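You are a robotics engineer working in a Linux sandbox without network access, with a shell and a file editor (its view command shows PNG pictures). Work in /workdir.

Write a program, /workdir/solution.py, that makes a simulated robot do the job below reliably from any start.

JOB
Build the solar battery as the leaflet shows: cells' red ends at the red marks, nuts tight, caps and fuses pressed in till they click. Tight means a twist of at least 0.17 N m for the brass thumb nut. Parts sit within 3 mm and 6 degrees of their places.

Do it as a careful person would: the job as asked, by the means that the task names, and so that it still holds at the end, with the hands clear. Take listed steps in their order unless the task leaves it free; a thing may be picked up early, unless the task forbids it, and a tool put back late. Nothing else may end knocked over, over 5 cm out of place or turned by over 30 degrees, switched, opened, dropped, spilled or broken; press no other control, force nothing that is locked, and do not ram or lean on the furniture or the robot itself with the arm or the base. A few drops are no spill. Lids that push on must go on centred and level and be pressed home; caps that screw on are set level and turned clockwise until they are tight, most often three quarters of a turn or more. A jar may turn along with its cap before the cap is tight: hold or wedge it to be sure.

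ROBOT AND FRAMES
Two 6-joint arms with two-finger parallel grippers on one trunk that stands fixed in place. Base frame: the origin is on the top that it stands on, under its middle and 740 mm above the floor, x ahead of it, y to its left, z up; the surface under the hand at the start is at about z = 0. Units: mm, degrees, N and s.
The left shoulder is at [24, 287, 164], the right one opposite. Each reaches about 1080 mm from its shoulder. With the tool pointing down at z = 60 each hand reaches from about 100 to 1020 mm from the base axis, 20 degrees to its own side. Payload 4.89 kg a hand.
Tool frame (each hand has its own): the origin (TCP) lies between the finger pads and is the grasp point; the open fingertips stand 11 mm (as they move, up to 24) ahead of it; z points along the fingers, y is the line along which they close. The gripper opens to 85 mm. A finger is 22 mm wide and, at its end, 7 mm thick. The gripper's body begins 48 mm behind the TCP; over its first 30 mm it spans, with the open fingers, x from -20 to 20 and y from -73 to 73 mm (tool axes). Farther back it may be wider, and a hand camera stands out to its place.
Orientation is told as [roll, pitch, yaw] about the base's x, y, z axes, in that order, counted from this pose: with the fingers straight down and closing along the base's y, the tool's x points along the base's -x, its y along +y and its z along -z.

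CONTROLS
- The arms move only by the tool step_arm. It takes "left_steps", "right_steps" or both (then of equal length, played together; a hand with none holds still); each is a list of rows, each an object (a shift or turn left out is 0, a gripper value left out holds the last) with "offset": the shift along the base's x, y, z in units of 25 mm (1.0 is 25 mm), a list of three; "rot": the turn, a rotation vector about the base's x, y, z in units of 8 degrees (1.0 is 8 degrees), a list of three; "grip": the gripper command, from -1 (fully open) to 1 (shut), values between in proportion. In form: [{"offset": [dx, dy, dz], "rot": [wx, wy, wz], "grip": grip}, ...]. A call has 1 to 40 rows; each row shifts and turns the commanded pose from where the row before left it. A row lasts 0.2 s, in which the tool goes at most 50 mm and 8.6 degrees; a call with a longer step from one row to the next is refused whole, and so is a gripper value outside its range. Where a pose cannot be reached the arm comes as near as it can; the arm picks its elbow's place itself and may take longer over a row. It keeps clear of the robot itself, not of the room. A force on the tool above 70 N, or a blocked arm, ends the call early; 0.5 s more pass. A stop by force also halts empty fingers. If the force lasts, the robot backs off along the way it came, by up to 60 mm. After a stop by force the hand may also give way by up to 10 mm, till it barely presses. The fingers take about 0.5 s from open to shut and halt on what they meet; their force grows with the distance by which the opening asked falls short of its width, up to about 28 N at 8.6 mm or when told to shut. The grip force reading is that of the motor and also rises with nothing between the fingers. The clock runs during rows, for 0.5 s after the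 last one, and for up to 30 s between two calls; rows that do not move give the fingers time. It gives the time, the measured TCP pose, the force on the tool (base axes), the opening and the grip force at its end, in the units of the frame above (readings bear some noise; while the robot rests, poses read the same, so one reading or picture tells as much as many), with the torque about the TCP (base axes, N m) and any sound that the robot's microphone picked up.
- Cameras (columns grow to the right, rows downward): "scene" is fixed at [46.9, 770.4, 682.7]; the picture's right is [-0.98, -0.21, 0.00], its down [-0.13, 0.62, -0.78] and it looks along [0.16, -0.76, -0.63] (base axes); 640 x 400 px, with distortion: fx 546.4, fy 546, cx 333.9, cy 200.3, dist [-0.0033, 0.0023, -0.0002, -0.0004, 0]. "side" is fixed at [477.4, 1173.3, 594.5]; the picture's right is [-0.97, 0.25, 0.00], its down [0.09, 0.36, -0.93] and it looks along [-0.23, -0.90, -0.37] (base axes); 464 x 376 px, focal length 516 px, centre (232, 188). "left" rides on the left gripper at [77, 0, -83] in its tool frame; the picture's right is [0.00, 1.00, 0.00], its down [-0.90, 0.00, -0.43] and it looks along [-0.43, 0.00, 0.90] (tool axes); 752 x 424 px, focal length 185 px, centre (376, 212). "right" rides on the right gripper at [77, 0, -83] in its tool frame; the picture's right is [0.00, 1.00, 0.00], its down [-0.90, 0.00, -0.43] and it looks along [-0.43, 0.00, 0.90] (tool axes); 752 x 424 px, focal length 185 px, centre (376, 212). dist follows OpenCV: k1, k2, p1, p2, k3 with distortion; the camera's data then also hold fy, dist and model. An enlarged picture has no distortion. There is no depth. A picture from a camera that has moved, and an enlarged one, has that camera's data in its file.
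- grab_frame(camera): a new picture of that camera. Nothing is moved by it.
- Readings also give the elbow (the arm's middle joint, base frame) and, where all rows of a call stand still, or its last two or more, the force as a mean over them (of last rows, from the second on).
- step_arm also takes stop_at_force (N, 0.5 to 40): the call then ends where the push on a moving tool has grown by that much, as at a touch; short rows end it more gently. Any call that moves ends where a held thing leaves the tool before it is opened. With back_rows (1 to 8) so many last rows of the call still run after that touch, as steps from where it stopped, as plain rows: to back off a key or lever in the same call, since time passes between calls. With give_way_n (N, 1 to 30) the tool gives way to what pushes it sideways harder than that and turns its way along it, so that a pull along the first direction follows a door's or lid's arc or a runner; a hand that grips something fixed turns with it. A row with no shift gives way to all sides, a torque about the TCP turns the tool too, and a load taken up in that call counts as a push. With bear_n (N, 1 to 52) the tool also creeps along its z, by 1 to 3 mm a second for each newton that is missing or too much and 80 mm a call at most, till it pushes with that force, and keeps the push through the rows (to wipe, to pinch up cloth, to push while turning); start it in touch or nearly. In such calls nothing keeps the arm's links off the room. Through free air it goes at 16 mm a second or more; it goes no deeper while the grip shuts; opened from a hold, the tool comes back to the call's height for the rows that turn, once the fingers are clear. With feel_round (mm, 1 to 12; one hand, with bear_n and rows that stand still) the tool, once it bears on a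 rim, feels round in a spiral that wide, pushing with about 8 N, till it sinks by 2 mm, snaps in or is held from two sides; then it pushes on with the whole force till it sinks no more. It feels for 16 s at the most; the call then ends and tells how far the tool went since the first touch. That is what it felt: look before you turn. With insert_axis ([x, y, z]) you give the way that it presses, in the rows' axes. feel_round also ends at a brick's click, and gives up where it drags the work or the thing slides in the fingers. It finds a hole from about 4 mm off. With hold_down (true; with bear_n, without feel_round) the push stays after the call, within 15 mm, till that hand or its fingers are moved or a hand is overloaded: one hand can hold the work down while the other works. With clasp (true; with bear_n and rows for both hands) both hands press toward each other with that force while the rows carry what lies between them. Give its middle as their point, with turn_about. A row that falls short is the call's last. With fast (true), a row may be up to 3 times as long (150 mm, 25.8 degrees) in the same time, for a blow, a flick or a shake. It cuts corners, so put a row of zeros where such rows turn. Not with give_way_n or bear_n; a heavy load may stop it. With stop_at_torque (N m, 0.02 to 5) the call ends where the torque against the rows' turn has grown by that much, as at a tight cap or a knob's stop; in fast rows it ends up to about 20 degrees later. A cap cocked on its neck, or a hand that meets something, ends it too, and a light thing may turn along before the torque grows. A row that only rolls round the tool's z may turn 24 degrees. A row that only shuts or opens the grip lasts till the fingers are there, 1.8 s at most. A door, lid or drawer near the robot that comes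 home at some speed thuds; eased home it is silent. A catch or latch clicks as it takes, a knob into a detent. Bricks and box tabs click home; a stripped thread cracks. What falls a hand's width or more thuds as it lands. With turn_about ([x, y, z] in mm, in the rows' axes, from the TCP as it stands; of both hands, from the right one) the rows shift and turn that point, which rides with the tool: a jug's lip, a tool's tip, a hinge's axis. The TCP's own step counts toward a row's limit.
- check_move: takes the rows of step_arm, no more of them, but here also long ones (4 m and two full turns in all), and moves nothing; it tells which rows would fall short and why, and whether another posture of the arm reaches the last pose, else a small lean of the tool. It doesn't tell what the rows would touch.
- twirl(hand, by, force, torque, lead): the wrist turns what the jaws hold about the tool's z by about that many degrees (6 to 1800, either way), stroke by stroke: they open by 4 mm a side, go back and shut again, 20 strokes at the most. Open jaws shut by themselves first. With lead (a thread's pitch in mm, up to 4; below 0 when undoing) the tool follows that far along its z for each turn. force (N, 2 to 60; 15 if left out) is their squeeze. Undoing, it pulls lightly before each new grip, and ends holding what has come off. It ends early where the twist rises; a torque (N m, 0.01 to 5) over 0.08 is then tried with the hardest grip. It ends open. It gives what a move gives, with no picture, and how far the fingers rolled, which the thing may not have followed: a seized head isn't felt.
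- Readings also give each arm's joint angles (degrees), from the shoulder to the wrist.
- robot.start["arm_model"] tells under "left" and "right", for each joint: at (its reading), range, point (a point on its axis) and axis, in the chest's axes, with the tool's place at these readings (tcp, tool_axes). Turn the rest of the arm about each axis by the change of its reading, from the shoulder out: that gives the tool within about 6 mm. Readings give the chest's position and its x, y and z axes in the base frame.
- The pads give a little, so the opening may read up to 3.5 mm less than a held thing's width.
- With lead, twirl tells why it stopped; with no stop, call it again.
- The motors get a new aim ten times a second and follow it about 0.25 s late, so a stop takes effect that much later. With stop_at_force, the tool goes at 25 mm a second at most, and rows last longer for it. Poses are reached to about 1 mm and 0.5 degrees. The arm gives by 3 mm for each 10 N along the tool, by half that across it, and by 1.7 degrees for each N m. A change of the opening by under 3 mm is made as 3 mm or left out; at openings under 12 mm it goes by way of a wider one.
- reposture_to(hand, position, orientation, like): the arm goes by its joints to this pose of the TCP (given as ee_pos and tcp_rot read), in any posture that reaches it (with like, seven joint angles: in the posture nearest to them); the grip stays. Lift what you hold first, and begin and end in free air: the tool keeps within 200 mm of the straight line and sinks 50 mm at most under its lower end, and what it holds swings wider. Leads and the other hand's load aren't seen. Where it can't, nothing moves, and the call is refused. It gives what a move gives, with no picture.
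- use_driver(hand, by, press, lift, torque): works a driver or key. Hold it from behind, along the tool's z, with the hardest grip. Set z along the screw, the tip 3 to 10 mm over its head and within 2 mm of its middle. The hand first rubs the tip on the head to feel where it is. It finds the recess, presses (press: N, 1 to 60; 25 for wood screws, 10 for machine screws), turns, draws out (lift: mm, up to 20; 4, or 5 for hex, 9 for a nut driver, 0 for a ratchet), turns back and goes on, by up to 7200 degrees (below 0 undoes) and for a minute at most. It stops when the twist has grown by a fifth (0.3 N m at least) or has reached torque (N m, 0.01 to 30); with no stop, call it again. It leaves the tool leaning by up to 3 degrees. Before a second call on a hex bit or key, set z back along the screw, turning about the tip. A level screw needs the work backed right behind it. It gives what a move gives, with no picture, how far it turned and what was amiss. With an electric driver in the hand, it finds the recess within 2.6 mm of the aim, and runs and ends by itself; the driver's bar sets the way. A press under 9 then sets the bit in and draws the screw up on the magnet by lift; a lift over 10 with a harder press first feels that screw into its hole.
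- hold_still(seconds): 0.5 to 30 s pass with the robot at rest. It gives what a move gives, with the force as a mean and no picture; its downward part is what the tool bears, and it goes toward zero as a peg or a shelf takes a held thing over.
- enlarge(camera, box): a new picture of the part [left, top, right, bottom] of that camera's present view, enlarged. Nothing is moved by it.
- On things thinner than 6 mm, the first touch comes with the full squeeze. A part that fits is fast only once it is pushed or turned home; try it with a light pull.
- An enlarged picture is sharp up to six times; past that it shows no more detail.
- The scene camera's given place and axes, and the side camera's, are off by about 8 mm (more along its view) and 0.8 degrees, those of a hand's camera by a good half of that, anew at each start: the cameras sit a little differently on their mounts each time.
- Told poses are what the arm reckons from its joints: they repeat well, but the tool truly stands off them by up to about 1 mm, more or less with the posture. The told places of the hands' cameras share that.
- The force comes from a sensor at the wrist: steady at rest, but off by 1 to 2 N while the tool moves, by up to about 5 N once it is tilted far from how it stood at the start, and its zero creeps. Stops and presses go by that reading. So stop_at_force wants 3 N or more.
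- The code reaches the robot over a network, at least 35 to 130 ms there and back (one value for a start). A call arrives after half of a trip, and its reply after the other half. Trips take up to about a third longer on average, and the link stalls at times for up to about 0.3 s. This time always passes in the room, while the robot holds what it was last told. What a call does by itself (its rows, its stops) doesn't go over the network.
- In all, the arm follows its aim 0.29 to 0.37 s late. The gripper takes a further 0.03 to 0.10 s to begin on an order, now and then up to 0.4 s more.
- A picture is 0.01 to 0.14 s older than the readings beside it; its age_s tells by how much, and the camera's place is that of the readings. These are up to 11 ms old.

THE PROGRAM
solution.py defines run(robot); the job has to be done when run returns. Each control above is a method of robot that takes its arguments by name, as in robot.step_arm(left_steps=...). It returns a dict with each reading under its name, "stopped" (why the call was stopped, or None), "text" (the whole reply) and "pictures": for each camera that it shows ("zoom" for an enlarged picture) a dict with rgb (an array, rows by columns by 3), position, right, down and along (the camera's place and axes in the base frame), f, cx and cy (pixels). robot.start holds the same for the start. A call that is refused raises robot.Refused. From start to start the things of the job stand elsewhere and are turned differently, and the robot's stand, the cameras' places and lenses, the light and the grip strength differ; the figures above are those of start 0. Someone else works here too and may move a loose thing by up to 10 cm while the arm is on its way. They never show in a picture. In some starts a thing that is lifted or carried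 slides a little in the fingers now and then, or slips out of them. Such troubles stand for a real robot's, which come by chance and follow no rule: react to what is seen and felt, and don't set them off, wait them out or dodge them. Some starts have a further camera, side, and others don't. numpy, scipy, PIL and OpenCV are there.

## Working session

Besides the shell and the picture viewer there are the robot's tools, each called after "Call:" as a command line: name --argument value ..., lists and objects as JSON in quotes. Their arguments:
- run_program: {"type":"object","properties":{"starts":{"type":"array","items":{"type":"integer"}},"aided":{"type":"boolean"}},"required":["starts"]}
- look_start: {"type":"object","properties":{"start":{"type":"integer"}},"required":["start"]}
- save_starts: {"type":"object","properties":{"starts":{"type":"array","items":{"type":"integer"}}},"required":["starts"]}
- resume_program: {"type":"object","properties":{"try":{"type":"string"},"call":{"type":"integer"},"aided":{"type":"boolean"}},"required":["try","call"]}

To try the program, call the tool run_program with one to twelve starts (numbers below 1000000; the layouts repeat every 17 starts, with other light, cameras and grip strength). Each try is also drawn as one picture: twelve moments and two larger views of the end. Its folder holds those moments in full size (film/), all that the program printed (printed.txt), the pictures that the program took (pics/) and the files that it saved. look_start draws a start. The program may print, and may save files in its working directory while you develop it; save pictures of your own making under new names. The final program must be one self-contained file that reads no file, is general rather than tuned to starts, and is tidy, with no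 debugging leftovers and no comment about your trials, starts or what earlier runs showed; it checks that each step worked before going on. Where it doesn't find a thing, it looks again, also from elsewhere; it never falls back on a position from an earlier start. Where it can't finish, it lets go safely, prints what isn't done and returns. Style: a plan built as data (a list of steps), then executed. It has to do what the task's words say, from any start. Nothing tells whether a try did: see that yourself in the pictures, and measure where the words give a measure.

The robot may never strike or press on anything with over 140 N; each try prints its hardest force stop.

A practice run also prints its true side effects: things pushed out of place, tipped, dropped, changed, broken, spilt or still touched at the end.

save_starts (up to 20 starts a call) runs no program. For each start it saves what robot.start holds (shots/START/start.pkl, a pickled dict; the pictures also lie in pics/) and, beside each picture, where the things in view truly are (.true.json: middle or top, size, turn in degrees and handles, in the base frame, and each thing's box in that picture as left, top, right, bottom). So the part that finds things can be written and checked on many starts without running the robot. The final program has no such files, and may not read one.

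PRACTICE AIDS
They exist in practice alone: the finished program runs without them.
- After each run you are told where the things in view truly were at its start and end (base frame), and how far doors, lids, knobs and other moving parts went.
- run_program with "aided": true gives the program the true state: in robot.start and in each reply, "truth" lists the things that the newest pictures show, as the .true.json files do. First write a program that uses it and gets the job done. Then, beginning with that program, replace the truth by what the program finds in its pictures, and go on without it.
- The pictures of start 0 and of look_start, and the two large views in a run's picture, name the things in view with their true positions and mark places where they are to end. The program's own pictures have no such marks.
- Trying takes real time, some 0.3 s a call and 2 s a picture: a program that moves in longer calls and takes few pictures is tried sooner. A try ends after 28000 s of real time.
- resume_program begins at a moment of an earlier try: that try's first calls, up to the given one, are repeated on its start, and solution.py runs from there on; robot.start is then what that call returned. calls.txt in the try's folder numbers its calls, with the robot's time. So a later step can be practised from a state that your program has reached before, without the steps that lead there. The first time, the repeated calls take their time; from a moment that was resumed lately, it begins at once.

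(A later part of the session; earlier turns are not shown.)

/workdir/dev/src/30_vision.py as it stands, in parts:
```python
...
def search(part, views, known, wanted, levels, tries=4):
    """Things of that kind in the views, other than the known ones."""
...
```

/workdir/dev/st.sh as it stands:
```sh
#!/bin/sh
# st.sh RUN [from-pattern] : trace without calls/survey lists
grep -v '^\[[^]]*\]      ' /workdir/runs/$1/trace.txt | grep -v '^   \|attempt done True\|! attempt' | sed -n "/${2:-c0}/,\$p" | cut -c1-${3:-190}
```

```bash
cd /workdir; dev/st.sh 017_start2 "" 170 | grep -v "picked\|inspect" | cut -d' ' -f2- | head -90
```

```text
v0] == first cell
v18] calibrate right True [1.5,4.5,0.7,0.2,-0.5,0.4] base(337.4,-74.6,50.6 t0 y0 q0.00)
v24] calibrate left True [1.4,5.,-3.8,0.4,-0.5,0.] base(337.6,-74.3,50.6 t0 y0 q0.00)
v24] survey cpu39 base(337.6,-74.3,50.6 t0 y0 q0.00) back 540.00 3 
v26]   choose left cost 0.58  lean 0.02 0.03 open 50.00 to [285.6,-74.3,9.] cpu0.1
v28]   line_up base [-0.3,-0.6,-0.3,0.,0.1,-0.] 0.82 inhand [-0.1,-0.1,0.,-0.1,-0.1,0.] 0.71 tool [285.3,-74.5,94.5]
v30]   check [0.9,-0.5,-0.,0.,0.,0.] 0.63 base [0.2,0.4,-0.1,0.,-0.,-0.1] 0.81
v30] == middle cell
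v32]   choose left cost 1.35  lean 0.01 0.13 open 50.00 to [337.5,-74.4,8.6] cpu0.1
v34]   line_up base [-0.1,0.3,0.,0.,-0.1,0.] 0.76 inhand [-0.1,-0.1,0.3,-0.1,-0.3,0.1] 0.73 tool [337.8,-74.,91.1]
v36]   check [0.5,-0.5,-0.2,-0.,0.,-0.] 0.70 base [0.2,0.1,0.1,0.,-0.2,0.1] 0.79
v36] == last cell
v38]   choose left cost 1.36  lean 0.01 0.15 open 50.00 to [389.6,-73.9,8.8] cpu0.1
v40]   line_up base [-0.3,0.1,0.1,0.,-0.,-0.1] 0.69 inhand [-0.4,-0.,0.2,-0.1,-0.3,0.1] 0.73 tool [389.3,-74.,94.7]
v42]   check [-0.2,0.3,-0.3,-0.,0.,-0.2] 0.76 base [0.4,-0.3,-0.,-0.1,0.1,0.] 0.72
v42] == clamp bar
v44]   choose right cost 1.94  lean 0.09 0.06 open 26.00 to [337.7,-74.2,83.8] cpu0.1
v46]   line_up base [-0.4,-0.4,0.1,-0.,0.,0.] 0.62 inhand [-0.5,-0.1,-0.7,-0.,-0.2,-0.1] 0.92 tool [337.3,-74.5,109.6]
v48]   check [-0.3,-0.1,0.5,0.,0.,-0.2] 0.81 base [-0.2,-0.1,0.3,0.1,0.,0.1] 0.72
v48] == red busbar
v50]   choose left cost 0.47  lean 0.04 0.10 open 35.00 to [259.8,-108.5,88.1] cpu0.1
v52]   line_up base [0.6,0.4,-0.2,0.,-0.1,-0.2] 0.61 inhand [0.1,-0.2,0.3,-0.,-0.3,0.2] 0.53 tool [260.8,-107.8,114.8]
v54]   check [0.3,0.1,0.1,-0.,-0.,0.1] 0.78 base [-0.1,0.3,0.2,0.1,0.,0.1] 0.71
v54] == first orange busbar
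v56]   choose left cost 0.96  lean 0.00 0.24 open 35.00 to [312.,-42.,88.2] cpu0.1
v58]   line_up base [0.,0.3,-0.2,-0.,0.,-0.] 0.75 inhand [-0.3,-0.2,0.3,0.1,-0.8,-0.1] 0.71 tool [312.2,-41.6,116.3]
v60]   check [0.2,0.2,0.2,-0.,0.,-0.3] 0.80 base [0.2,-0.1,-0.3,0.1,-0.1,0.] 0.72
v60] == second orange busbar
v62]   choose right cost 0.45  lean 0.01 0.34 open 35.00 to [363.7,-107.3,87.6] cpu0.1
v64]   line_up base [-0.3,-0.3,0.,0.1,0.1,0.] 0.75 inhand [-0.,-0.,-0.4,0.,0.5,-0.] 0.77 tool [362.6,-107.8,114.1]
v65]   line_up base [-0.1,0.1,0.1,0.,0.,0.2] 0.73 inhand [0.1,0.,-0.3,0.1,-0.2,-0.] 0.82 tool [362.9,-107.7,113.9]
v67]   check [0.,-0.7,0.2,-0.,0.,0.1] 0.78 base [0.,-0.3,0.,-0.,-0.1,-0.3] 0.75
v67] == black busbar
v69]   choose left cost 0.46  lean 0.02 0.37 open 35.00 to [415.1,-41.6,88.2] cpu0.1
v71]   line_up base [0.2,0.5,-0.1,-0.,0.1,-0.] 0.77 inhand [0.7,-0.2,-0.5,0.,0.8,0.] 0.87 tool [415.8,-41.1,113.8]
v73]   check [0.3,-0.6,0.,-0.,0.,-0.4] 0.72 base [0.4,-0.3,-0.6,-0.2,-0.2,0.1] 0.73
v73] == nut 1
v75]   choose right cost 0.12  lean 0.01 0.33 open 39.20 to [286.5,-108.1,89.] cpu0.1
v77]   line_up base [-0.4,-0.1,0.4,0.1,0.2,0.] 0.72 inhand [0.4,-0.,-0.6,0.,-0.1,-0.] 0.70 tool [286.7,-108.2,124.4]
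v79]   check [-0.4,0.2,0.6,0.,-0.,0.] 0.64 base [0.,-0.2,0.6,-0.,-0.3,-0.1] 0.73
v79] == nut 2
v81]   choose left cost 2.39 staged lean 15.00 15.00 open 39.20 to [400.,460.,0.] cpu1.3
v82] attempt done False cpu5
v82] == nut 2
v84]   choose right cost 0.13  lean 0.00 0.51 open 39.20 to [285.8,-42.4,90.1] cpu0.1
v86]   line_up base [0.1,0.2,-0.2,0.,0.1,0.] 0.76 inhand [0.8,-0.,-0.5,-0.,1.2,0.] 0.71 tool [286.,-42.4,124.9]
v87]   line_up base [0.2,0.3,-0.2,0.,0.1,0.1] 0.75 inhand [0.,-0.,0.3,0.,1.1,-0.] 0.72 tool [285.8,-42.7,125.2]
v89]   check [0.2,-0.1,0.4,0.,0.,-0.] 0.76 base [-0.3,-0.4,0.3,-0.2,-0.1,-0.] 0.74
v89] == nut 3
v91]   choose left cost 0.13  lean 0.01 0.40 open 39.20 to [337.7,-108.2,90.2] cpu0.1
v93]   line_up base [-0.,0.1,-0.4,-0.1,0.2,-0.2] 0.75 inhand [0.,-0.1,-0.5,-0.1,1.,0.] 0.72 tool [337.5,-107.5,125.5]
v95]   check [-0.3,0.2,0.3,-0.,-0.,-0.] 0.73 base [-0.2,0.2,0.4,0.1,-0.1,-0.1] 0.74
v95] == nut 4
v97]   choose left cost 0.12  lean 0.00 0.34 open 39.20 to [337.6,-41.9,90.4] cpu0.1
v99]   line_up base [0.3,-0.1,-0.,-0.1,-0.1,0.1] 0.64 inhand [0.7,-0.2,-0.5,-0.,0.3,0.] 0.70 tool [337.5,-41.9,125.5]
v101]   check [0.3,0.5,0.8,-0.,0.,-0.] 0.72 base [-0.2,0.2,-0.2,-0.2,0.2,-0.1] 0.74
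v101] == nut 5
v103]   choose left cost 2.92 staged lean 15.00 15.00 open 39.20 to [120.,80.,0.] cpu1.1
v104] attempt done False cpu2
v104] == nut 5
v106]   choose left cost 0.12  lean 0.00 0.22 open 39.20 to [388.8,-106.7,90.3] cpu0.1
v108]   line_up base [-0.1,-0.1,-0.1,-0.1,0.,-0.2] 0.70 inhand [0.3,-0.,0.,0.,-0.5,0.] 0.72 tool [389.2,-107.6,125.7]
v110]   check [0.3,-0.1,0.3,0.,0.,-0.] 0.72 base [0.7,0.1,-0.5,-0.1,-0.2,0.2] 0.78
v110] == nut 6
v112]   choose left cost 1.80 staged lean 15.00 15.00 open 39.20 to [120.,80.,0.] cpu1.6
v113] attempt done False cpu5
v113] == nut 6
v115]   choose left cost 0.13  lean 0.00 0.42 open 39.20 to [389.5,-40.5,89.7] cpu0.1
v117]   line_up base [-0.6,-0.1,0.3,0.1,0.,0.1] 0.68 inhand [0.,-0.1,0.1,-0.,-0.5,-0.] 0.72 tool [388.6,-40.3,126.2]
v119]   check [0.2,0.1,-0.3,-0.,0.,-0.] 0.71 base [-0.2,0.3,-0.,0.1,0.1,-0.2] 0.70
v119] == red cap
v121]   choose right cost 0.46  lean 0.04 0.29 open 36.00 to [232.8,-106.4,89.1] cpu0.2
v123]   line_up base [1.,-0.3,-0.1,0.2,-0.1,0.5] 0.69 inhand [0.3,-0.1,0.4,-0.1,1.8,0.] 0.82 tool [233.1,-107.8,119.9]
v125]   check [0.5,0.3,-0.4,0.,-0.,0.] 0.75 base [-0.6,-0.3,0.7,0.1,-0.1,-0.1] 0.69
v125] == black cap
v127]   choose right cost 0.46  lean 0.02 0.52 open 36.00 to [440.8,-41.3,91.1] cpu0.1
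v129]   line_up base [-0.1,0.1,-0.4,-0.1,0.2,-0.1] 0.73 inhand [-1.8,-0.2,1.4,-0.,-1.2,-0.] 0.72 tool [439.9,-41.2,122.]
v131]   check [-1.8,-0.4,6.3,-1.,7.9,-0.] 0.48 base [0.,-0.3,0.,0.1,-0.,0.1] 0.81
v133]   ! check the black cap isn't in its seat
v133] == black cap
v137] == black cap
v141] == black cap
v153] survey cpu19 base(337.2,-74.8,50.6 t0 y0 q0.78) back 540.00 3 
v157] == black cap
v169] survey cpu32 base(337.8,-74.3,50.6 t0 y0 q0.78) back 540.00 3 
v173] == black cap
v185] survey cpu33 base(337.3,-74.6,50.6 t0 y0 q0.78) back 540.00 3 
v185] == black cap
v185] == black cap
v185] == black cap
```

```bash
cd /workdir; sed -n '/== nut 2/,/== nut 3/p' runs/017_start2/trace.txt | cut -c1-200 | head -40; sed -n '/== red cap/,$p' runs/017_start2/trace.txt | cut -c1-190 | head -75
```

```text
[c250 v79] == nut 2
[c251 v79]      r step_ 24  [342.2,-707.4,270.3] [0.2,0.,-32.4] F [0.6,0.5,0.1] w 85.10
[c252 v79]      l step_ 12  [379.1,336.,156.5] [0.2,20.3,-29.7] F [0.1,0.4,0.8] w 85.10
[c254 v80]      l step_ 12  [233.4,308.5,156.4] [0.1,20.1,-29.6] F [-0.7,0.,0.6] w 85.10
[c255 v81]   inspect thumb nut(225.4,367.3,15.7 t0 y20 q0.79) -> thumb nut(225.0,367.2,14.5 t0 y-15 q0.88) cpu3.3
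[c255 v81]   choose left cost 2.39 staged lean 15.00 15.00 open 39.20 to [400.,460.,0.] cpu1.3
[c256 v81]      l step_ 24  [230.1,365.1,156.5] [-0.2,-15.,149.7] F [-0.2,-0.4,1.3] w 39.10
[c257 v81]      l step_ 19 {'stop_at_force': 8} [230.,364.9,64.7] [-0.1,-15.,149.6] F [0.2,0.1,0.7] w 39.10
[c259 v82]      l step_ 6 {'stop_at_force': 6} [229.7,364.3,39.4] [-0.6,-15.3,149.7] F [-0.1,-0.1,1.9] w 39.10
[c260 v82]      l step_ 1  [229.8,364.2,39.7] [-1.,-15.5,149.8] F [-0.7,-0.1,2.5] w 22.30
[c260 v82]   picked thumb nut(225.2,366.8,14.5 t1 y-15 q0.80) w 22.30
[c261 v82]      l step_ 7  [229.9,363.8,165.8] [-1.,-15.5,149.8] F [-0.5,0.1,0.2] w 22.30
[c262 v82]      l step_ 24  [395.7,458.8,165.] [0.,-15.4,14.9] F [0.7,0.1,0.3] w 22.30
[c263 v82]      l step_ 24 {'stop_at_force': 8} [395.7,458.8,47.4] [0.,-15.3,15.] F [1.3,0.,0.4] w 22.30
[c264 v82]      l step_ 11 {'stop_at_force': 4} [395.8,458.8,33.5] [0.,-15.3,15.] F [0.9,0.3,1.8] w 22.30 stopped in row 11 (left hand): FORCE; the commanded pose now l
[c265 v82]      l step_ 1  [395.8,458.8,33.4] [0.,-15.3,15.] F [0.8,0.6,1.1] w 28.30
[c265 v82] attempt done False cpu5
[c265 v82] == nut 2
[c266 v82]      l step_ 7  [394.8,458.6,156.3] [0.,-15.3,15.] F [0.2,0.,0.2] w 28.30
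[c267 v82]      l step_ 12  [342.1,708.6,270.3] [-0.2,0.1,32.6] F [0.,0.1,0.3] w 28.30
[c268 v82]      r step_ 24  [250.6,-152.8,157.4] [0.1,-0.1,59.9] F [1.2,-0.4,-0.1] w 85.10
[c270 v83]      r step_ 12  [278.9,-296.7,156.8] [0.3,-0.2,59.8] F [0.5,0.,-0.1] w 85.10
[c271 v84]   inspect thumb nut(240.1,-260.3,14.7 t0 y8 q0.79) -> thumb nut(239.9,-260.2,14.6 t0 y22 q0.71) cpu1.6
[c271 v84]   choose right cost 0.13  lean 0.00 0.51 open 39.20 to [285.8,-42.4,90.1] cpu0.1
[c272 v84]      r step_ 24  [239.9,-259.4,154.9] [0.3,-0.2,-128.] F [1.,-0.7,-0.9] w 39.10
[c273 v84]      r step_ 19 {'stop_at_force': 8} [240.2,-259.7,64.1] [0.2,-0.2,-127.9] F [0.5,-0.1,0.5] w 39.10
[c275 v85]      r step_ 5 {'stop_at_force': 6} [240.,-260.1,40.8] [-0.1,0.2,-128.4] F [0.8,-0.3,-0.3] w 39.10
[c276 v85]      r step_ 1  [239.9,-260.,40.9] [-0.1,0.2,-128.4] F [0.5,-0.3,-0.2] w 23.70
[c276 v85]   picked thumb nut(239.9,-260.0,14.6 t0 y22 q0.84) w 23.70
[c277 v85]      r step_ 7  [240.,-260.1,165.8] [-0.3,0.1,-128.4] F [0.3,-0.5,-1.] w 23.70
[c278 v85]      r step_ 24  [285.4,-42.5,165.3] [0.,-0.2,44.7] F [1.,0.1,-0.6] w 23.70
[c279 v86]   line_up base [0.1,0.2,-0.2,0.,0.1,0.] 0.76 inhand [0.8,-0.,-0.5,-0.,1.2,0.] 0.71 tool [286.,-42.4,124.9]
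[c280 v86]      r step_ 4  [286.6,-42.7,138.1] [-0.3,-1.2,44.7] F [0.1,0.,-0.7] w 23.70
[c281 v86]      r step_ 10 {'stop_at_force': 4} [286.1,-42.6,133.3] [-0.2,-1.3,44.7] F [0.5,-0.2,-0.1] w 23.70 stopped in row 6 (right hand): FORCE; the commanded pose now l
[c282 v86]      r step_ 1  [286.2,-42.7,137.9] [-0.2,-1.3,44.7] F [1.1,-0.3,-0.3] w 23.70
[c283 v86]      r step_ 2  [285.7,-42.8,165.8] [-0.2,-1.2,44.7] F [0.9,0.,-0.9] w 23.70
[c284 v86]      r step_ 12  [287.,-42.5,165.4] [0.1,-1.6,45.2] F [0.4,-0.6,-0.4] w 23.70
[c285 v87]   line_up base [0.2,0.3,-0.2,0.,0.1,0.1] 0.75 inhand [0.,-0.,0.3,0.,1.1,-0.] 0.72 tool [285.8,-42.7,125.2]
[c286 v87]      r step_ 4  [286.1,-42.9,139.4] [0.4,-2.6,45.6] F [0.3,0.4,-0.5] w 23.70
[c287 v87]      r step_ 10 {'stop_at_force': 4} [286.2,-42.7,131.6] [0.3,-2.6,45.6] F [0.9,1.,0.1] w 23.70 stopped in row 8 (right hand): FORCE; the commanded pose now l
[c436 v119] == red cap
[c437 v119]      l step_ 25  [342.5,707.9,269.5] [-0.4,-0.2,32.5] F [1.1,0.4,0.8] w 85.10
[c438 v119]      r step_ 12  [388.6,-358.1,157.1] [0.1,-0.1,-89.7] F [1.2,0.5,0.5] w 85.10
[c440 v120]      r step_ 12  [291.4,-247.,156.] [-0.3,-0.1,-90.2] F [0.9,-0.1,-0.1] w 85.10
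[c441 v121]   inspect red cap(344.1,-259.8,13.5 t0 y-23 q0.66) -> red cap(343.8,-260.2,13.2 t0 y-3 q0.82) cpu0.6
[c441 v121]   choose right cost 0.46  lean 0.04 0.29 open 36.00 to [232.8,-106.4,89.1] cpu0.2
[c442 v121]      r step_ 12  [343.9,-261.,154.] [-0.2,0.1,-77.8] F [0.4,1.1,-0.4] w 36.30
[c443 v121]      r step_ 19 {'stop_at_force': 8} [343.8,-260.8,62.7] [-0.2,0.,-77.8] F [0.7,0.5,0.1] w 36.30
[c445 v122]      r step_ 6 {'stop_at_force': 6} [343.8,-260.3,33.7] [-0.3,-1.7,-77.4] F [1.1,-0.2,0.8] w 36.30
[c446 v122]      r step_ 1  [343.8,-260.3,33.8] [-0.2,-1.7,-77.4] F [1.,0.4,1.1] w 19.60
[c446 v122]   picked red cap(343.9,-260.9,13.0 t2 y-3 q0.92) w 19.60
[c447 v122]      r step_ 7  [343.3,-260.5,161.7] [-0.3,-1.7,-77.4] F [0.5,0.7,0.] w 19.60
[c448 v122]      r step_ 12  [232.5,-106.3,161.2] [0.,-0.2,-0.5] F [0.6,0.1,-0.2] w 19.60
[c449 v123]   line_up base [1.,-0.3,-0.1,0.2,-0.1,0.5] 0.69 inhand [0.3,-0.1,0.4,-0.1,1.8,0.] 0.82 tool [233.1,-107.8,119.9]
[c450 v123]      r step_ 4  [232.7,-107.6,136.1] [0.,-2.,0.4] F [1.,0.4,0.7] w 19.60
[c451 v123]      r step_ 12 {'stop_at_force': 4} [233.3,-107.5,119.8] [0.,-2.,0.4] F [1.8,0.2,1.3] w 19.60 stopped in row 12 (right hand): FORCE; the commanded pose now 
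[c452 v123]      r step_ 1  [233.3,-107.5,119.7] [0.,-2.,0.4] F [1.,0.5,0.9] w 24.80
[c453 v123]      r step_ 2  [233.,-107.6,154.6] [0.,-2.,0.4] F [0.5,0.7,0.4] w 24.80
[c454 v123]      r step_ 12  [233.4,-107.7,154.2] [0.,0.1,-0.1] F [0.7,0.,0.] w 0.00
[c455 v123]      r step_ 12 {'stop_at_force': 5} [233.9,-107.4,135.7] [-0.1,0.,-0.1] F [1.3,-0.1,1.6] w 0.00 stopped in row 9 (right hand): FORCE; the commanded pose now l
[c456 v123]      r step_ 12 {'bear_n': 30} [233.7,-107.7,134.2] [-0.1,-0.1,-0.1] F [-2.,-5.,30.6] w 0.00 heard: snap
[c457 v123]      r step_ 3  [233.3,-108.1,151.1] [0.,0.1,-0.1] F [0.4,0.7,-1.1] w 0.00
[c458 v123]      r step_ 1  [233.4,-108.,155.] [0.,0.,-0.1] F [1.4,0.9,0.3] w 0.00
[c459 v123]      r step_ 12  [326.1,-79.5,165.1] [0.3,0.1,-0.1] F [0.8,0.8,0.2] w 85.10
[c461 v124]      r step_ 12  [252.5,-143.5,165.1] [0.4,0.1,-0.1] F [1.4,0.9,-0.1] w 85.10
[c462 v125]   check [0.5,0.3,-0.4,0.,-0.,0.] 0.75 base [-0.6,-0.3,0.7,0.1,-0.1,-0.1] 0.69
[c462 v125] attempt done True cpu2
[c462 v125] == black cap
[c463 v125]      r step_ 12  [440.,-358.1,156.8] [-0.1,0.,-89.9] F [1.3,1.,0.5] w 85.10
[c465 v126]      r step_ 12  [343.9,-246.3,156.3] [0.,-0.1,-89.8] F [0.8,0.9,0.2] w 85.10
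[c466 v127]   inspect black cap(395.7,-259.7,13.2 t0 y-13 q0.58) -> black cap(395.8,-259.8,13.7 t0 y2 q0.70) cpu1.2
[c466 v127]   choose right cost 0.46  lean 0.02 0.52 open 36.00 to [440.8,-41.3,91.1] cpu0.1
[c467 v127]      r step_ 12  [395.9,-260.3,156.1] [-0.2,0.,-87.7] F [0.2,-0.1,0.4] w 36.30
[c468 v127]      r step_ 19 {'stop_at_force': 8} [396.1,-260.1,62.3] [-0.2,0.,-87.7] F [1.1,0.9,0.4] w 36.30
[c470 v128]      r step_ 6 {'stop_at_force': 6} [395.3,-260.1,33.8] [0.6,-1.6,-87.7] F [0.9,0.5,0.1] w 36.30
[c471 v128]      r step_ 1  [395.1,-260.,33.7] [0.6,-1.6,-87.7] F [0.9,0.,0.6] w 20.00
[c471 v128]   picked black cap(395.7,-260.4,13.4 t1 y2 q0.81) w 20.00
[c472 v128]      r step_ 7  [394.9,-259.7,161.7] [0.4,-1.5,-87.7] F [0.7,0.7,-0.2] w 20.00
[c473 v128]      r step_ 12  [440.7,-40.9,161.7] [0.1,-0.7,0.4] F [1.,0.1,-0.1] w 20.00
[c474 v129]   line_up base [-0.1,0.1,-0.4,-0.1,0.2,-0.1] 0.73 inhand [-1.8,-0.2,1.4,-0.,-1.2,-0.] 0.72 tool [439.9,-41.2,122.]
[c475 v129]      r step_ 3  [439.9,-41.5,137.3] [0.1,0.5,0.3] F [0.7,0.2,1.1] w 20.00
[c476 v129]      r step_ 12 {'stop_at_force': 4} [440.2,-41.,129.9] [0.1,1.,0.3] F [1.5,0.7,1.4] w 20.00 stopped in row 9 (right hand): FORCE; the commanded pose now l
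[c477 v129]      r step_ 10 {'bear_n': 15, 'give_way_n': 3} [440.7,-40.6,129.7] [0.2,0.6,0.3] F [1.4,-0.3,14.3] w 20.00
[c478 v129]      r step_ 1  [440.7,-40.5,129.7] [0.2,0.6,0.3] F [1.3,0.3,0.5] w 25.30
[c479 v129]      r step_ 3  [439.9,-41.4,164.] [0.2,0.5,0.3] F [0.6,0.8,-0.1] w 25.30
[c480 v129]      r step_ 12  [440.7,-41.4,164.1] [0.2,0.6,-0.2] F [0.3,0.6,-0.1] w 0.00
[c481 v129]      r step_ 12 {'stop_at_force': 5} [440.7,-41.5,142.4] [-0.3,0.1,-0.2] F [0.9,0.4,2.] w 0.00 stopped in row 10 (right hand): FORCE; the commanded pose now 
[c482 v129]      r step_ 12 {'bear_n': 30} [440.9,-40.4,141.3] [0.,0.2,-0.2] F [-4.3,0.9,28.5] w 0.00
[c483 v129]      r step_ 12 {'bear_n': 52} [440.8,-39.7,141.2] [0.2,0.1,-0.2] F [-6.5,1.1,51.6] w 0.00
[c484 v129]      r step_ 4  [440.7,-43.7,158.1] [-0.3,0.2,0.4] F [0.6,0.2,-0.8] w 0.00
[c485 v129]      r step_ 1  [440.5,-43.7,163.8] [-0.3,0.2,0.3] F [0.9,0.2,0.] w 0.00
[c486 v129]      r step_ 12  [533.6,-12.5,174.9] [-0.1,-0.1,0.] F [-0.4,1.,0.3] w 85.10
[c488 v130]      r step_ 12  [460.,-76.7,174.3] [0.,-0.1,0.] F [1.2,0.5,0.5] w 85.10
[c489 v131]   check [-1.8,-0.4,6.3,-1.,7.9,-0.] 0.48 base [0.,-0.3,0.,0.1,-0.,0.1] 0.81
[c490 v131]      r step_ 12  [441.,-41.4,164.] [-0.1,-0.1,0.] F [0.6,-0.4,0.9] w 0.00
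[c491 v131]      r step_ 12 {'stop_at_force': 5} [441.1,-41.2,142.4] [-0.1,-0.1,0.] F [0.5,0.5,1.6] w 0.00 stopped in row 10 (right hand): FORCE; the commanded pose now 
[c492 v131]      r step_ 12 {'bear_n': 30} [443.1,-40.1,141.8] [0.2,-0.3,0.] F [-0.5,-0.2,30.3] w 0.00
[c493 v131]      r step_ 12 {'bear_n': 52} [445.4,-40.3,141.4] [0.3,-0.6,0.] F [2.7,-1.4,51.9] w 0.00
[c494 v131]      r step_ 4  [436.8,-42.6,158.6] [-0.1,0.3,0.] F [1.,-0.3,-1.1] w 0.00
[c495 v131]      r step_ 1  [436.8,-42.5,163.4] [-0.1,0.3,0.] F [1.1,0.3,-0.3] w 0.00
[c496 v131]      r step_ 12  [532.5,-14.,173.] [-0.1,0.3,0.] F [-0.1,0.5,-0.1] w 85.10
[c498 v132]      r step_ 12  [458.2,-77.5,172.9] [-0.1,0.2,0.] F [0.9,1.3,-0.1] w 85.10
[c499 v133]   ! check the black cap isn't in its seat
[c499 v133]   ! attempt the black cap isn't in its seat
[c499 v133] == black cap
[c500 v133]      r step_ 12  [532.4,-14.1,173.4] [-0.2,0.,0.] F [0.9,1.6,0.1] w 85.10
[c502 v134]      r step_ 12  [458.3,-77.5,173.1] [-0.2,-0.2,0.] F [0.2,0.4,0.1] w 85.10
[c504 v135]      r step_ 12  [540.8,6.5,270.3] [-0.3,-0.1,0.] F [0.9,0.5,-0.3] w 85.10
[c506 v136]      r step_ 12  [419.2,-98.3,270.] [-0.2,-0.2,0.] F [0.9,0.2,0.2] w 85.10
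[c507 v137]   ! inspect the black cap is not where it was
[c507 v137]   ! attempt the black cap is not where it was
[c507 v137] == black cap
[c508 v137]      r step_ 12  [262.9,64.9,156.3] [0.,-0.2,29.9] F [0.4,-0.4,0.7] w 85.10
[c510 v138]      r step_ 12  [215.6,-74.8,155.7] [0.1,-0.2,29.8] F [1.7,0.8,-0.1] w 85.10
[c512 v139]      r step_ 12  [263.3,69.1,176.7] [-0.2,0.,29.9] F [0.7,0.3,-0.1] w 85.10
```

```bash
cd /workdir/dev; python3 tr.py 017_start2 121,123,125,127,129,131 3 0.75
```

```text
(no output)
```

View /workdir/view/m.png

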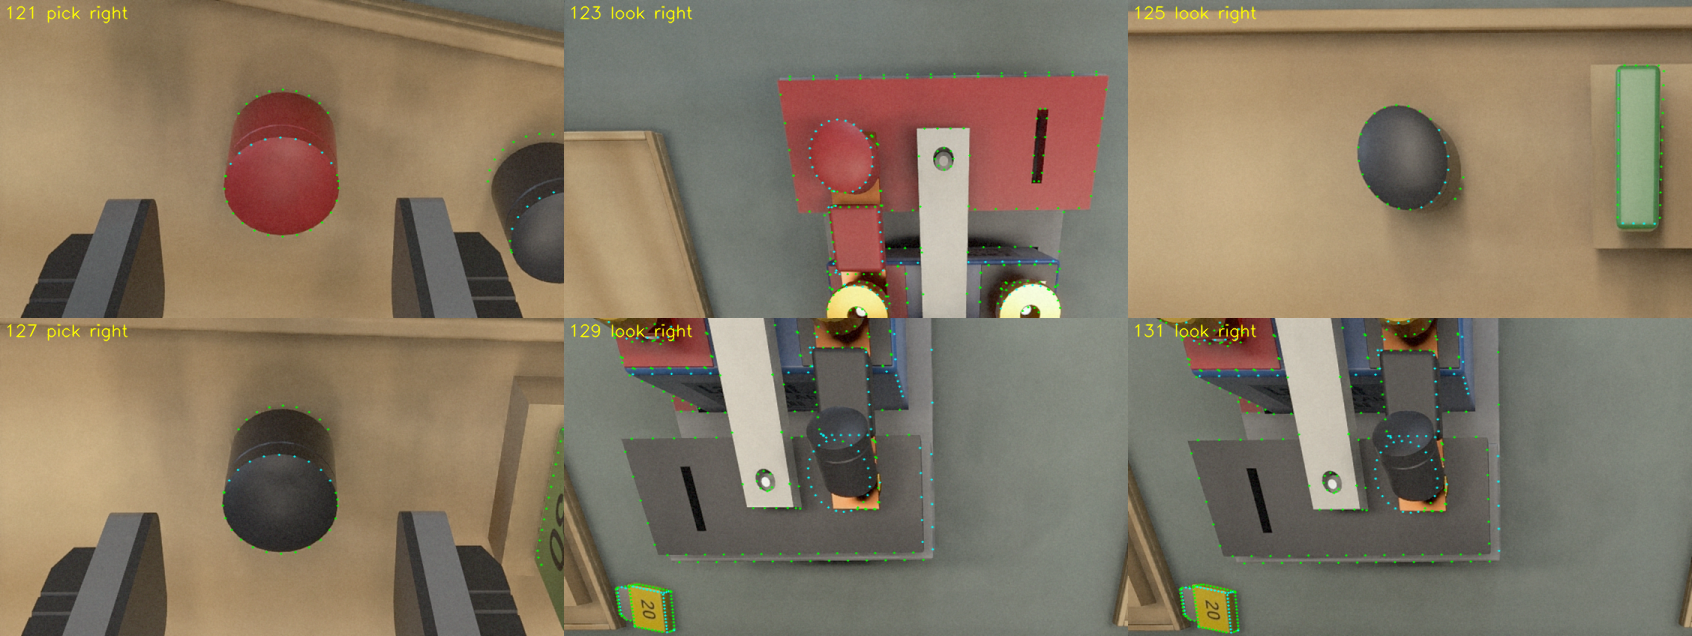

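```bash
cd /workdir/dev; cat > ins.py <<'E'
"""ins.py RUN.. : per step, heights above seat at which guarded insertions stopped, twirl results"""
import re,sys
for n in sys.argv[1:]:
    print(n); out='';state=None
    for l in open(f'/workdir/runs/{n}/trace.txt'):
        if '== ' in l:
            if out and '|' in out: print(out)
            out='  '+l.split('== ')[1].strip()+':'; state=None
        elif 'line_up base' in l:
            tool=[float(x) for x in re.search(r'tool \[(.*)\]',l)[1].split(',')]; ih=re.search(r'inhand \[(.*?)\]',l)[1].split(','); state='in'; out+=f' |ih({ih[0]},{ih[2]},{ih[4]})'
        elif state and re.search(r'\]      [lr] ',l):
            p=[float(x) for x in re.search(r' \[([-\d.,]+)\]',l)[1].split(',')]; w=float(re.search(r' w ([\d.]+)',l)[1])
            if 'twirl' in l: out+=f' T{p[2]:.1f}'+('!' if 'twist' in l else '')
            elif 'bear_n' in l: out+=f' B{p[2]-tool[2]:.1f}'+('snap' if 'snap' in l else '')
            elif 'stop_at_force' in l: out+=f' {p[2]-tool[2]:.1f}'+('*' if 'FORCE' in l else '')
        elif '   check' in l: out+=' chk'+re.search(r'check (\[.*?\] [\d.]+)',l)[1]
        elif '! attempt' in l: out+=' !'+l.split('! attempt')[1].strip()
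    if '|' in out: print(out)
E
python3 ins.py 017_start2 017_start4 017_start5 017_start12 | grep -v "cell\|clamp" | cut -c1-200
```

```text
017_start2
  red busbar: |ih(0.1,0.3,-0.3) -0.4 chk[0.3,0.1,0.1,-0.,-0.,0.1] 0.78
  first orange busbar: |ih(-0.3,0.3,-0.8) -0.9 chk[0.2,0.2,0.2,-0.,0.,-0.3] 0.80
  second orange busbar: |ih(-0.,-0.4,0.5) 12.1* |ih(0.1,-0.3,-0.2) 1.0* chk[0.,-0.7,0.2,-0.,0.,0.1] 0.78
  black busbar: |ih(0.7,-0.5,0.8) 0.3* chk[0.3,-0.6,0.,-0.,0.,-0.4] 0.72
  nut 1: |ih(0.4,-0.6,-0.1) 7.0* B6.6 6.9 T127.3 T123.5 T122.4! chk[-0.4,0.2,0.6,0.,-0.,0.] 0.64
  nut 2: |ih(0.8,-0.5,1.2) 8.4* |ih(0.,0.3,1.1) 6.4* 6.0 T128.8 T126.1 T125.3! chk[0.2,-0.1,0.4,0.,0.,-0.] 0.76
  nut 3: |ih(0.,-0.5,1.) 6.5* B6.3 6.3 T127.6 T125.1 T124.7! chk[-0.3,0.2,0.3,-0.,-0.,-0.] 0.73
  nut 4: |ih(0.7,-0.5,0.3) 6.1* 6.4 T130.0 T127.7 T127.0! chk[0.3,0.5,0.8,-0.,0.,-0.] 0.72
  nut 5: |ih(0.3,0.,-0.5) 6.2* 6.0 T129.1 T125.6 T124.8! chk[0.3,-0.1,0.3,0.,0.,-0.] 0.72
  nut 6: |ih(0.,0.1,-0.5) 6.7* B5.6 4.9 T126.7 T124.3 T123.2! chk[0.2,0.1,-0.3,-0.,0.,-0.] 0.71
  red cap: |ih(0.3,0.4,1.8) -0.1* 15.8* B14.3snap chk[0.5,0.3,-0.4,0.,-0.,0.] 0.75
  black cap: |ih(-1.8,1.4,-1.2) 7.9* B7.7 20.4* B19.3 B19.2 chk[-1.8,-0.4,6.3,-1.,7.9,-0.] 0.48 20.4* B19.8 B19.4 !the black cap isn't in its seat
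017_start4
  red busbar: |ih(0.1,-0.3,0.1) -0.5 chk[0.8,-0.2,0.3,-0.,-0.,0.1] 0.77
  first orange busbar: |ih(0.3,-0.2,0.5) 0.5 chk[0.1,-0.7,0.2,-0.,0.,-0.1] 0.79
  second orange busbar: |ih(0.2,-0.7,-0.1) 0.4 chk[0.2,0.6,0.,0.,-0.,0.2] 0.83
  black busbar: |ih(-0.,-0.2,0.3) 0.5* chk[0.4,-0.6,0.3,0.,-0.,-0.1] 0.81
  nut 1: |ih(-0.3,-0.1,-1.) 6.4* 6.0 T129.1 T126.6 T126.1! chk[0.1,-0.4,-0.4,0.,0.,-0.] 0.58
  nut 2: |ih(-0.2,-0.1,-0.7) 6.4* 6.7 T128.3 T125.4 T124.0! chk[-0.2,0.3,0.5,-0.,-0.,-0.] 0.79
  nut 3: |ih(0.,-0.7,-1.7) 6.4* 5.7 T128.9 T126.6 T125.7! chk[-0.1,-0.1,-0.4,-0.,-0.,-0.] 0.72
  nut 4: |ih(0.4,-0.6,-1.5) 6.2* 7.2 T127.5 T125.3 T124.7! chk[-0.2,-0.1,0.2,-0.,0.,0.] 0.82
  nut 5: |ih(0.5,-0.3,-2.5) 8.0* |ih(-0.6,-0.2,-3.4) 6.0* 7.4 T127.6 T123.4 T123.2! chk[-0.,0.7,-0.5,-0.,0.,-0.] 0.59
  nut 6: |ih(0.2,-0.4,-0.2) 7.4* |ih(-0.1,-0.,-0.7) 9.2* 10.2* 7.2* B4.6 4.5 T127.4 T123.4 T122.3! chk[0.1,0.4,0.5,0.,-0.,0.] 0.80
  red cap: |ih(-0.7,0.8,-0.1) 5.7* B-2.8snap chk[0.6,0.3,-1.7,0.9,-0.3,-0.] 0.84
  black cap: |ih(-2.1,2.,-2.3) 7.9* B-2.5 12.7* B11.2snap chk[-0.1,-0.6,-1.2,-0.2,0.1,-0.] 0.89
017_start5
  red busbar: |ih(0.4,0.2,-0.7) 0.2* chk[0.6,-0.,0.7,0.,0.,-0.4] 0.80
  first orange busbar: |ih(-0.1,0.1,-0.6) -0.5 chk[0.2,0.4,0.4,0.,-0.,-0.8] 0.80
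  second orange busbar: |ih(0.1,0.2,-0.9) -0.1 chk[-0.1,0.2,0.3,0.,-0.,0.3] 0.79
  black busbar: |ih(0.3,-0.1,0.) 0.8* chk[0.6,-0.6,0.6,-0.,0.,0.] 0.79
  nut 1: |ih(-0.2,-0.3,-2.1) 6.5* 7.5 T128.7 T127.0 T126.4! chk[0.6,-0.2,0.6,0.,0.,0.] 0.74
  nut 2: |ih(0.2,-0.,-0.7) 5.7* 5.0 T127.8 T126.0 T125.0! chk[-0.1,0.1,-0.5,0.,0.,0.] 0.79
  nut 3: |ih(-0.2,0.3,-0.5) 7.6* |ih(0.9,0.5,0.1) 7.1* B7.0 5.7 T128.7 T126.6 T125.5! chk[0.,0.2,0.3,0.,-0.,0.] 0.78
  nut 4: |ih(-0.,-0.1,-1.7) 7.0* B5.2 5.5 T128.6 T125.5 T124.8! chk[-0.1,-0.3,-0.1,0.,0.,0.] 0.79
  nut 5: |ih(-0.4,0.4,-0.9) 6.6* B6.6 6.2 T129.5 T126.6 T125.9! chk[0.1,-0.2,-0.1,0.,0.,0.] 0.72
017_start12
  red busbar: |ih(0.,-0.1,-0.2) 0.2* chk[0.4,-0.8,0.4,-0.,-0.,0.2] 0.65
  first orange busbar: |ih(0.2,-0.3,0.) -0.1 chk[-0.7,0.2,0.1,-0.,-0.,-0.] 0.82
  second orange busbar: |ih(-0.1,-0.1,-1.1) 0.8 chk[0.,-0.3,0.6,0.,-0.,0.3] 0.66
  black busbar: |ih(-0.1,-0.2,-0.8) 0.6* chk[-0.,-0.1,0.5,-0.,-0.,0.4] 0.69
  nut 1: |ih(0.5,-0.6,-0.7) 6.4* 6.5 T129.1 T125.9 T125.2! chk[-0.3,0.1,-0.1,-0.,-0.,-0.] 0.74
  nut 2: |ih(0.2,-0.3,-1.1) 6.6* B4.9 4.1 T127.3 T125.0 T124.3! chk[-0.2,-0.7,-0.3,0.,-0.,0.] 0.80
  nut 3: |ih(0.5,-0.2,-0.6) 6.8* B4.8 3.5 T126.5 T123.4 chk[-0.5,0.1,0.5,0.,-0.,-0.] 0.54 -0.5 T125.3! chk[-0.5,1.,-0.1,-0.,0.,0.] 0.79
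  nut 4: |ih(0.6,-0.3,-0.8) 6.1* 6.6 T128.1 T125.0 T123.6! chk[-0.,-0.1,-0.4,0.,0.,0.] 0.57
```

```bash
cd /workdir; for r in 2 4 5 12; do echo "-- $r"; grep -B2 "! attempt" runs/017_start$r/trace.txt | grep -v "! \|^--" | grep "step_" | grep "stopped\|reach" | cut -c1-330 | awk '!s[$6]++' | head -8; done
```

```text
-- 2
[c611 v185]      l step_ 36  [48.3,-59.1,181.2] [1.8,16.3,-137.6] F [0.4,0.9,0.2] w 85.10 left hand out of reach, approached as far as the arm can: row 29 (row 29: the arm would me
[c612 v185]      l step_ 12  [49.,-59.3,181.5] [1.7,16.2,-137.5] F [0.8,1.,0.2] w 85.10 left hand out of reach, approached as far as the arm can: row 1 (row 1: the arm would meet
[c613 v185]      l step_ 12  [49.,-59.3,181.4] [1.7,16.2,-137.5] F [0.5,0.8,0.3] w 85.10 left hand out of reach, approached as far as the arm can: row 1 (row 1: the arm would meet
-- 4
[c222 v74]      r step_ 19 {'stop_at_force': 8} [93.3,306.4,87.3] [-0.2,-29.8,99.1] F [1.,0.,0.4] w 39.10 right hand out of reach, approached as far as the arm can: row 14 (row 14: the arm would m
-- 5
[c82 v33]      l step_ 6  [450.1,264.6,163.4] [0.3,-0.1,0.1] F [0.4,0.1,0.3] w 0.00 stopped in row 4 (left hand): the held thing left the tool; the commanded pose is now the 
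[c155 v54]      l step_ 6  [353.4,258.9,149.5] [0.2,0.1,-134.7] F [0.4,-0.2,0.4] w 0.00 heard: thud stopped in row 6 (left hand): the held thing left the tool; the commanded pose is now the 
[c318 v96]      l step_ 24  [268.3,-59.1,166.9] [0.4,0.1,-90.7] F [-1.,0.6,1.] w 0.00 heard: thud stopped in row 11 (left hand): the held thing left the tool; the commanded pose is now the
-- 12
[c384 v139]      l step_ 5 {'stop_at_force': 6} [237.1,293.2,59.5] [0.,0.1,139.4] F [-0.5,0.4,0.1] w 39.50 left hand out of reach, approached as far as the arm can: row 2 (row 2: the arm would meet
```

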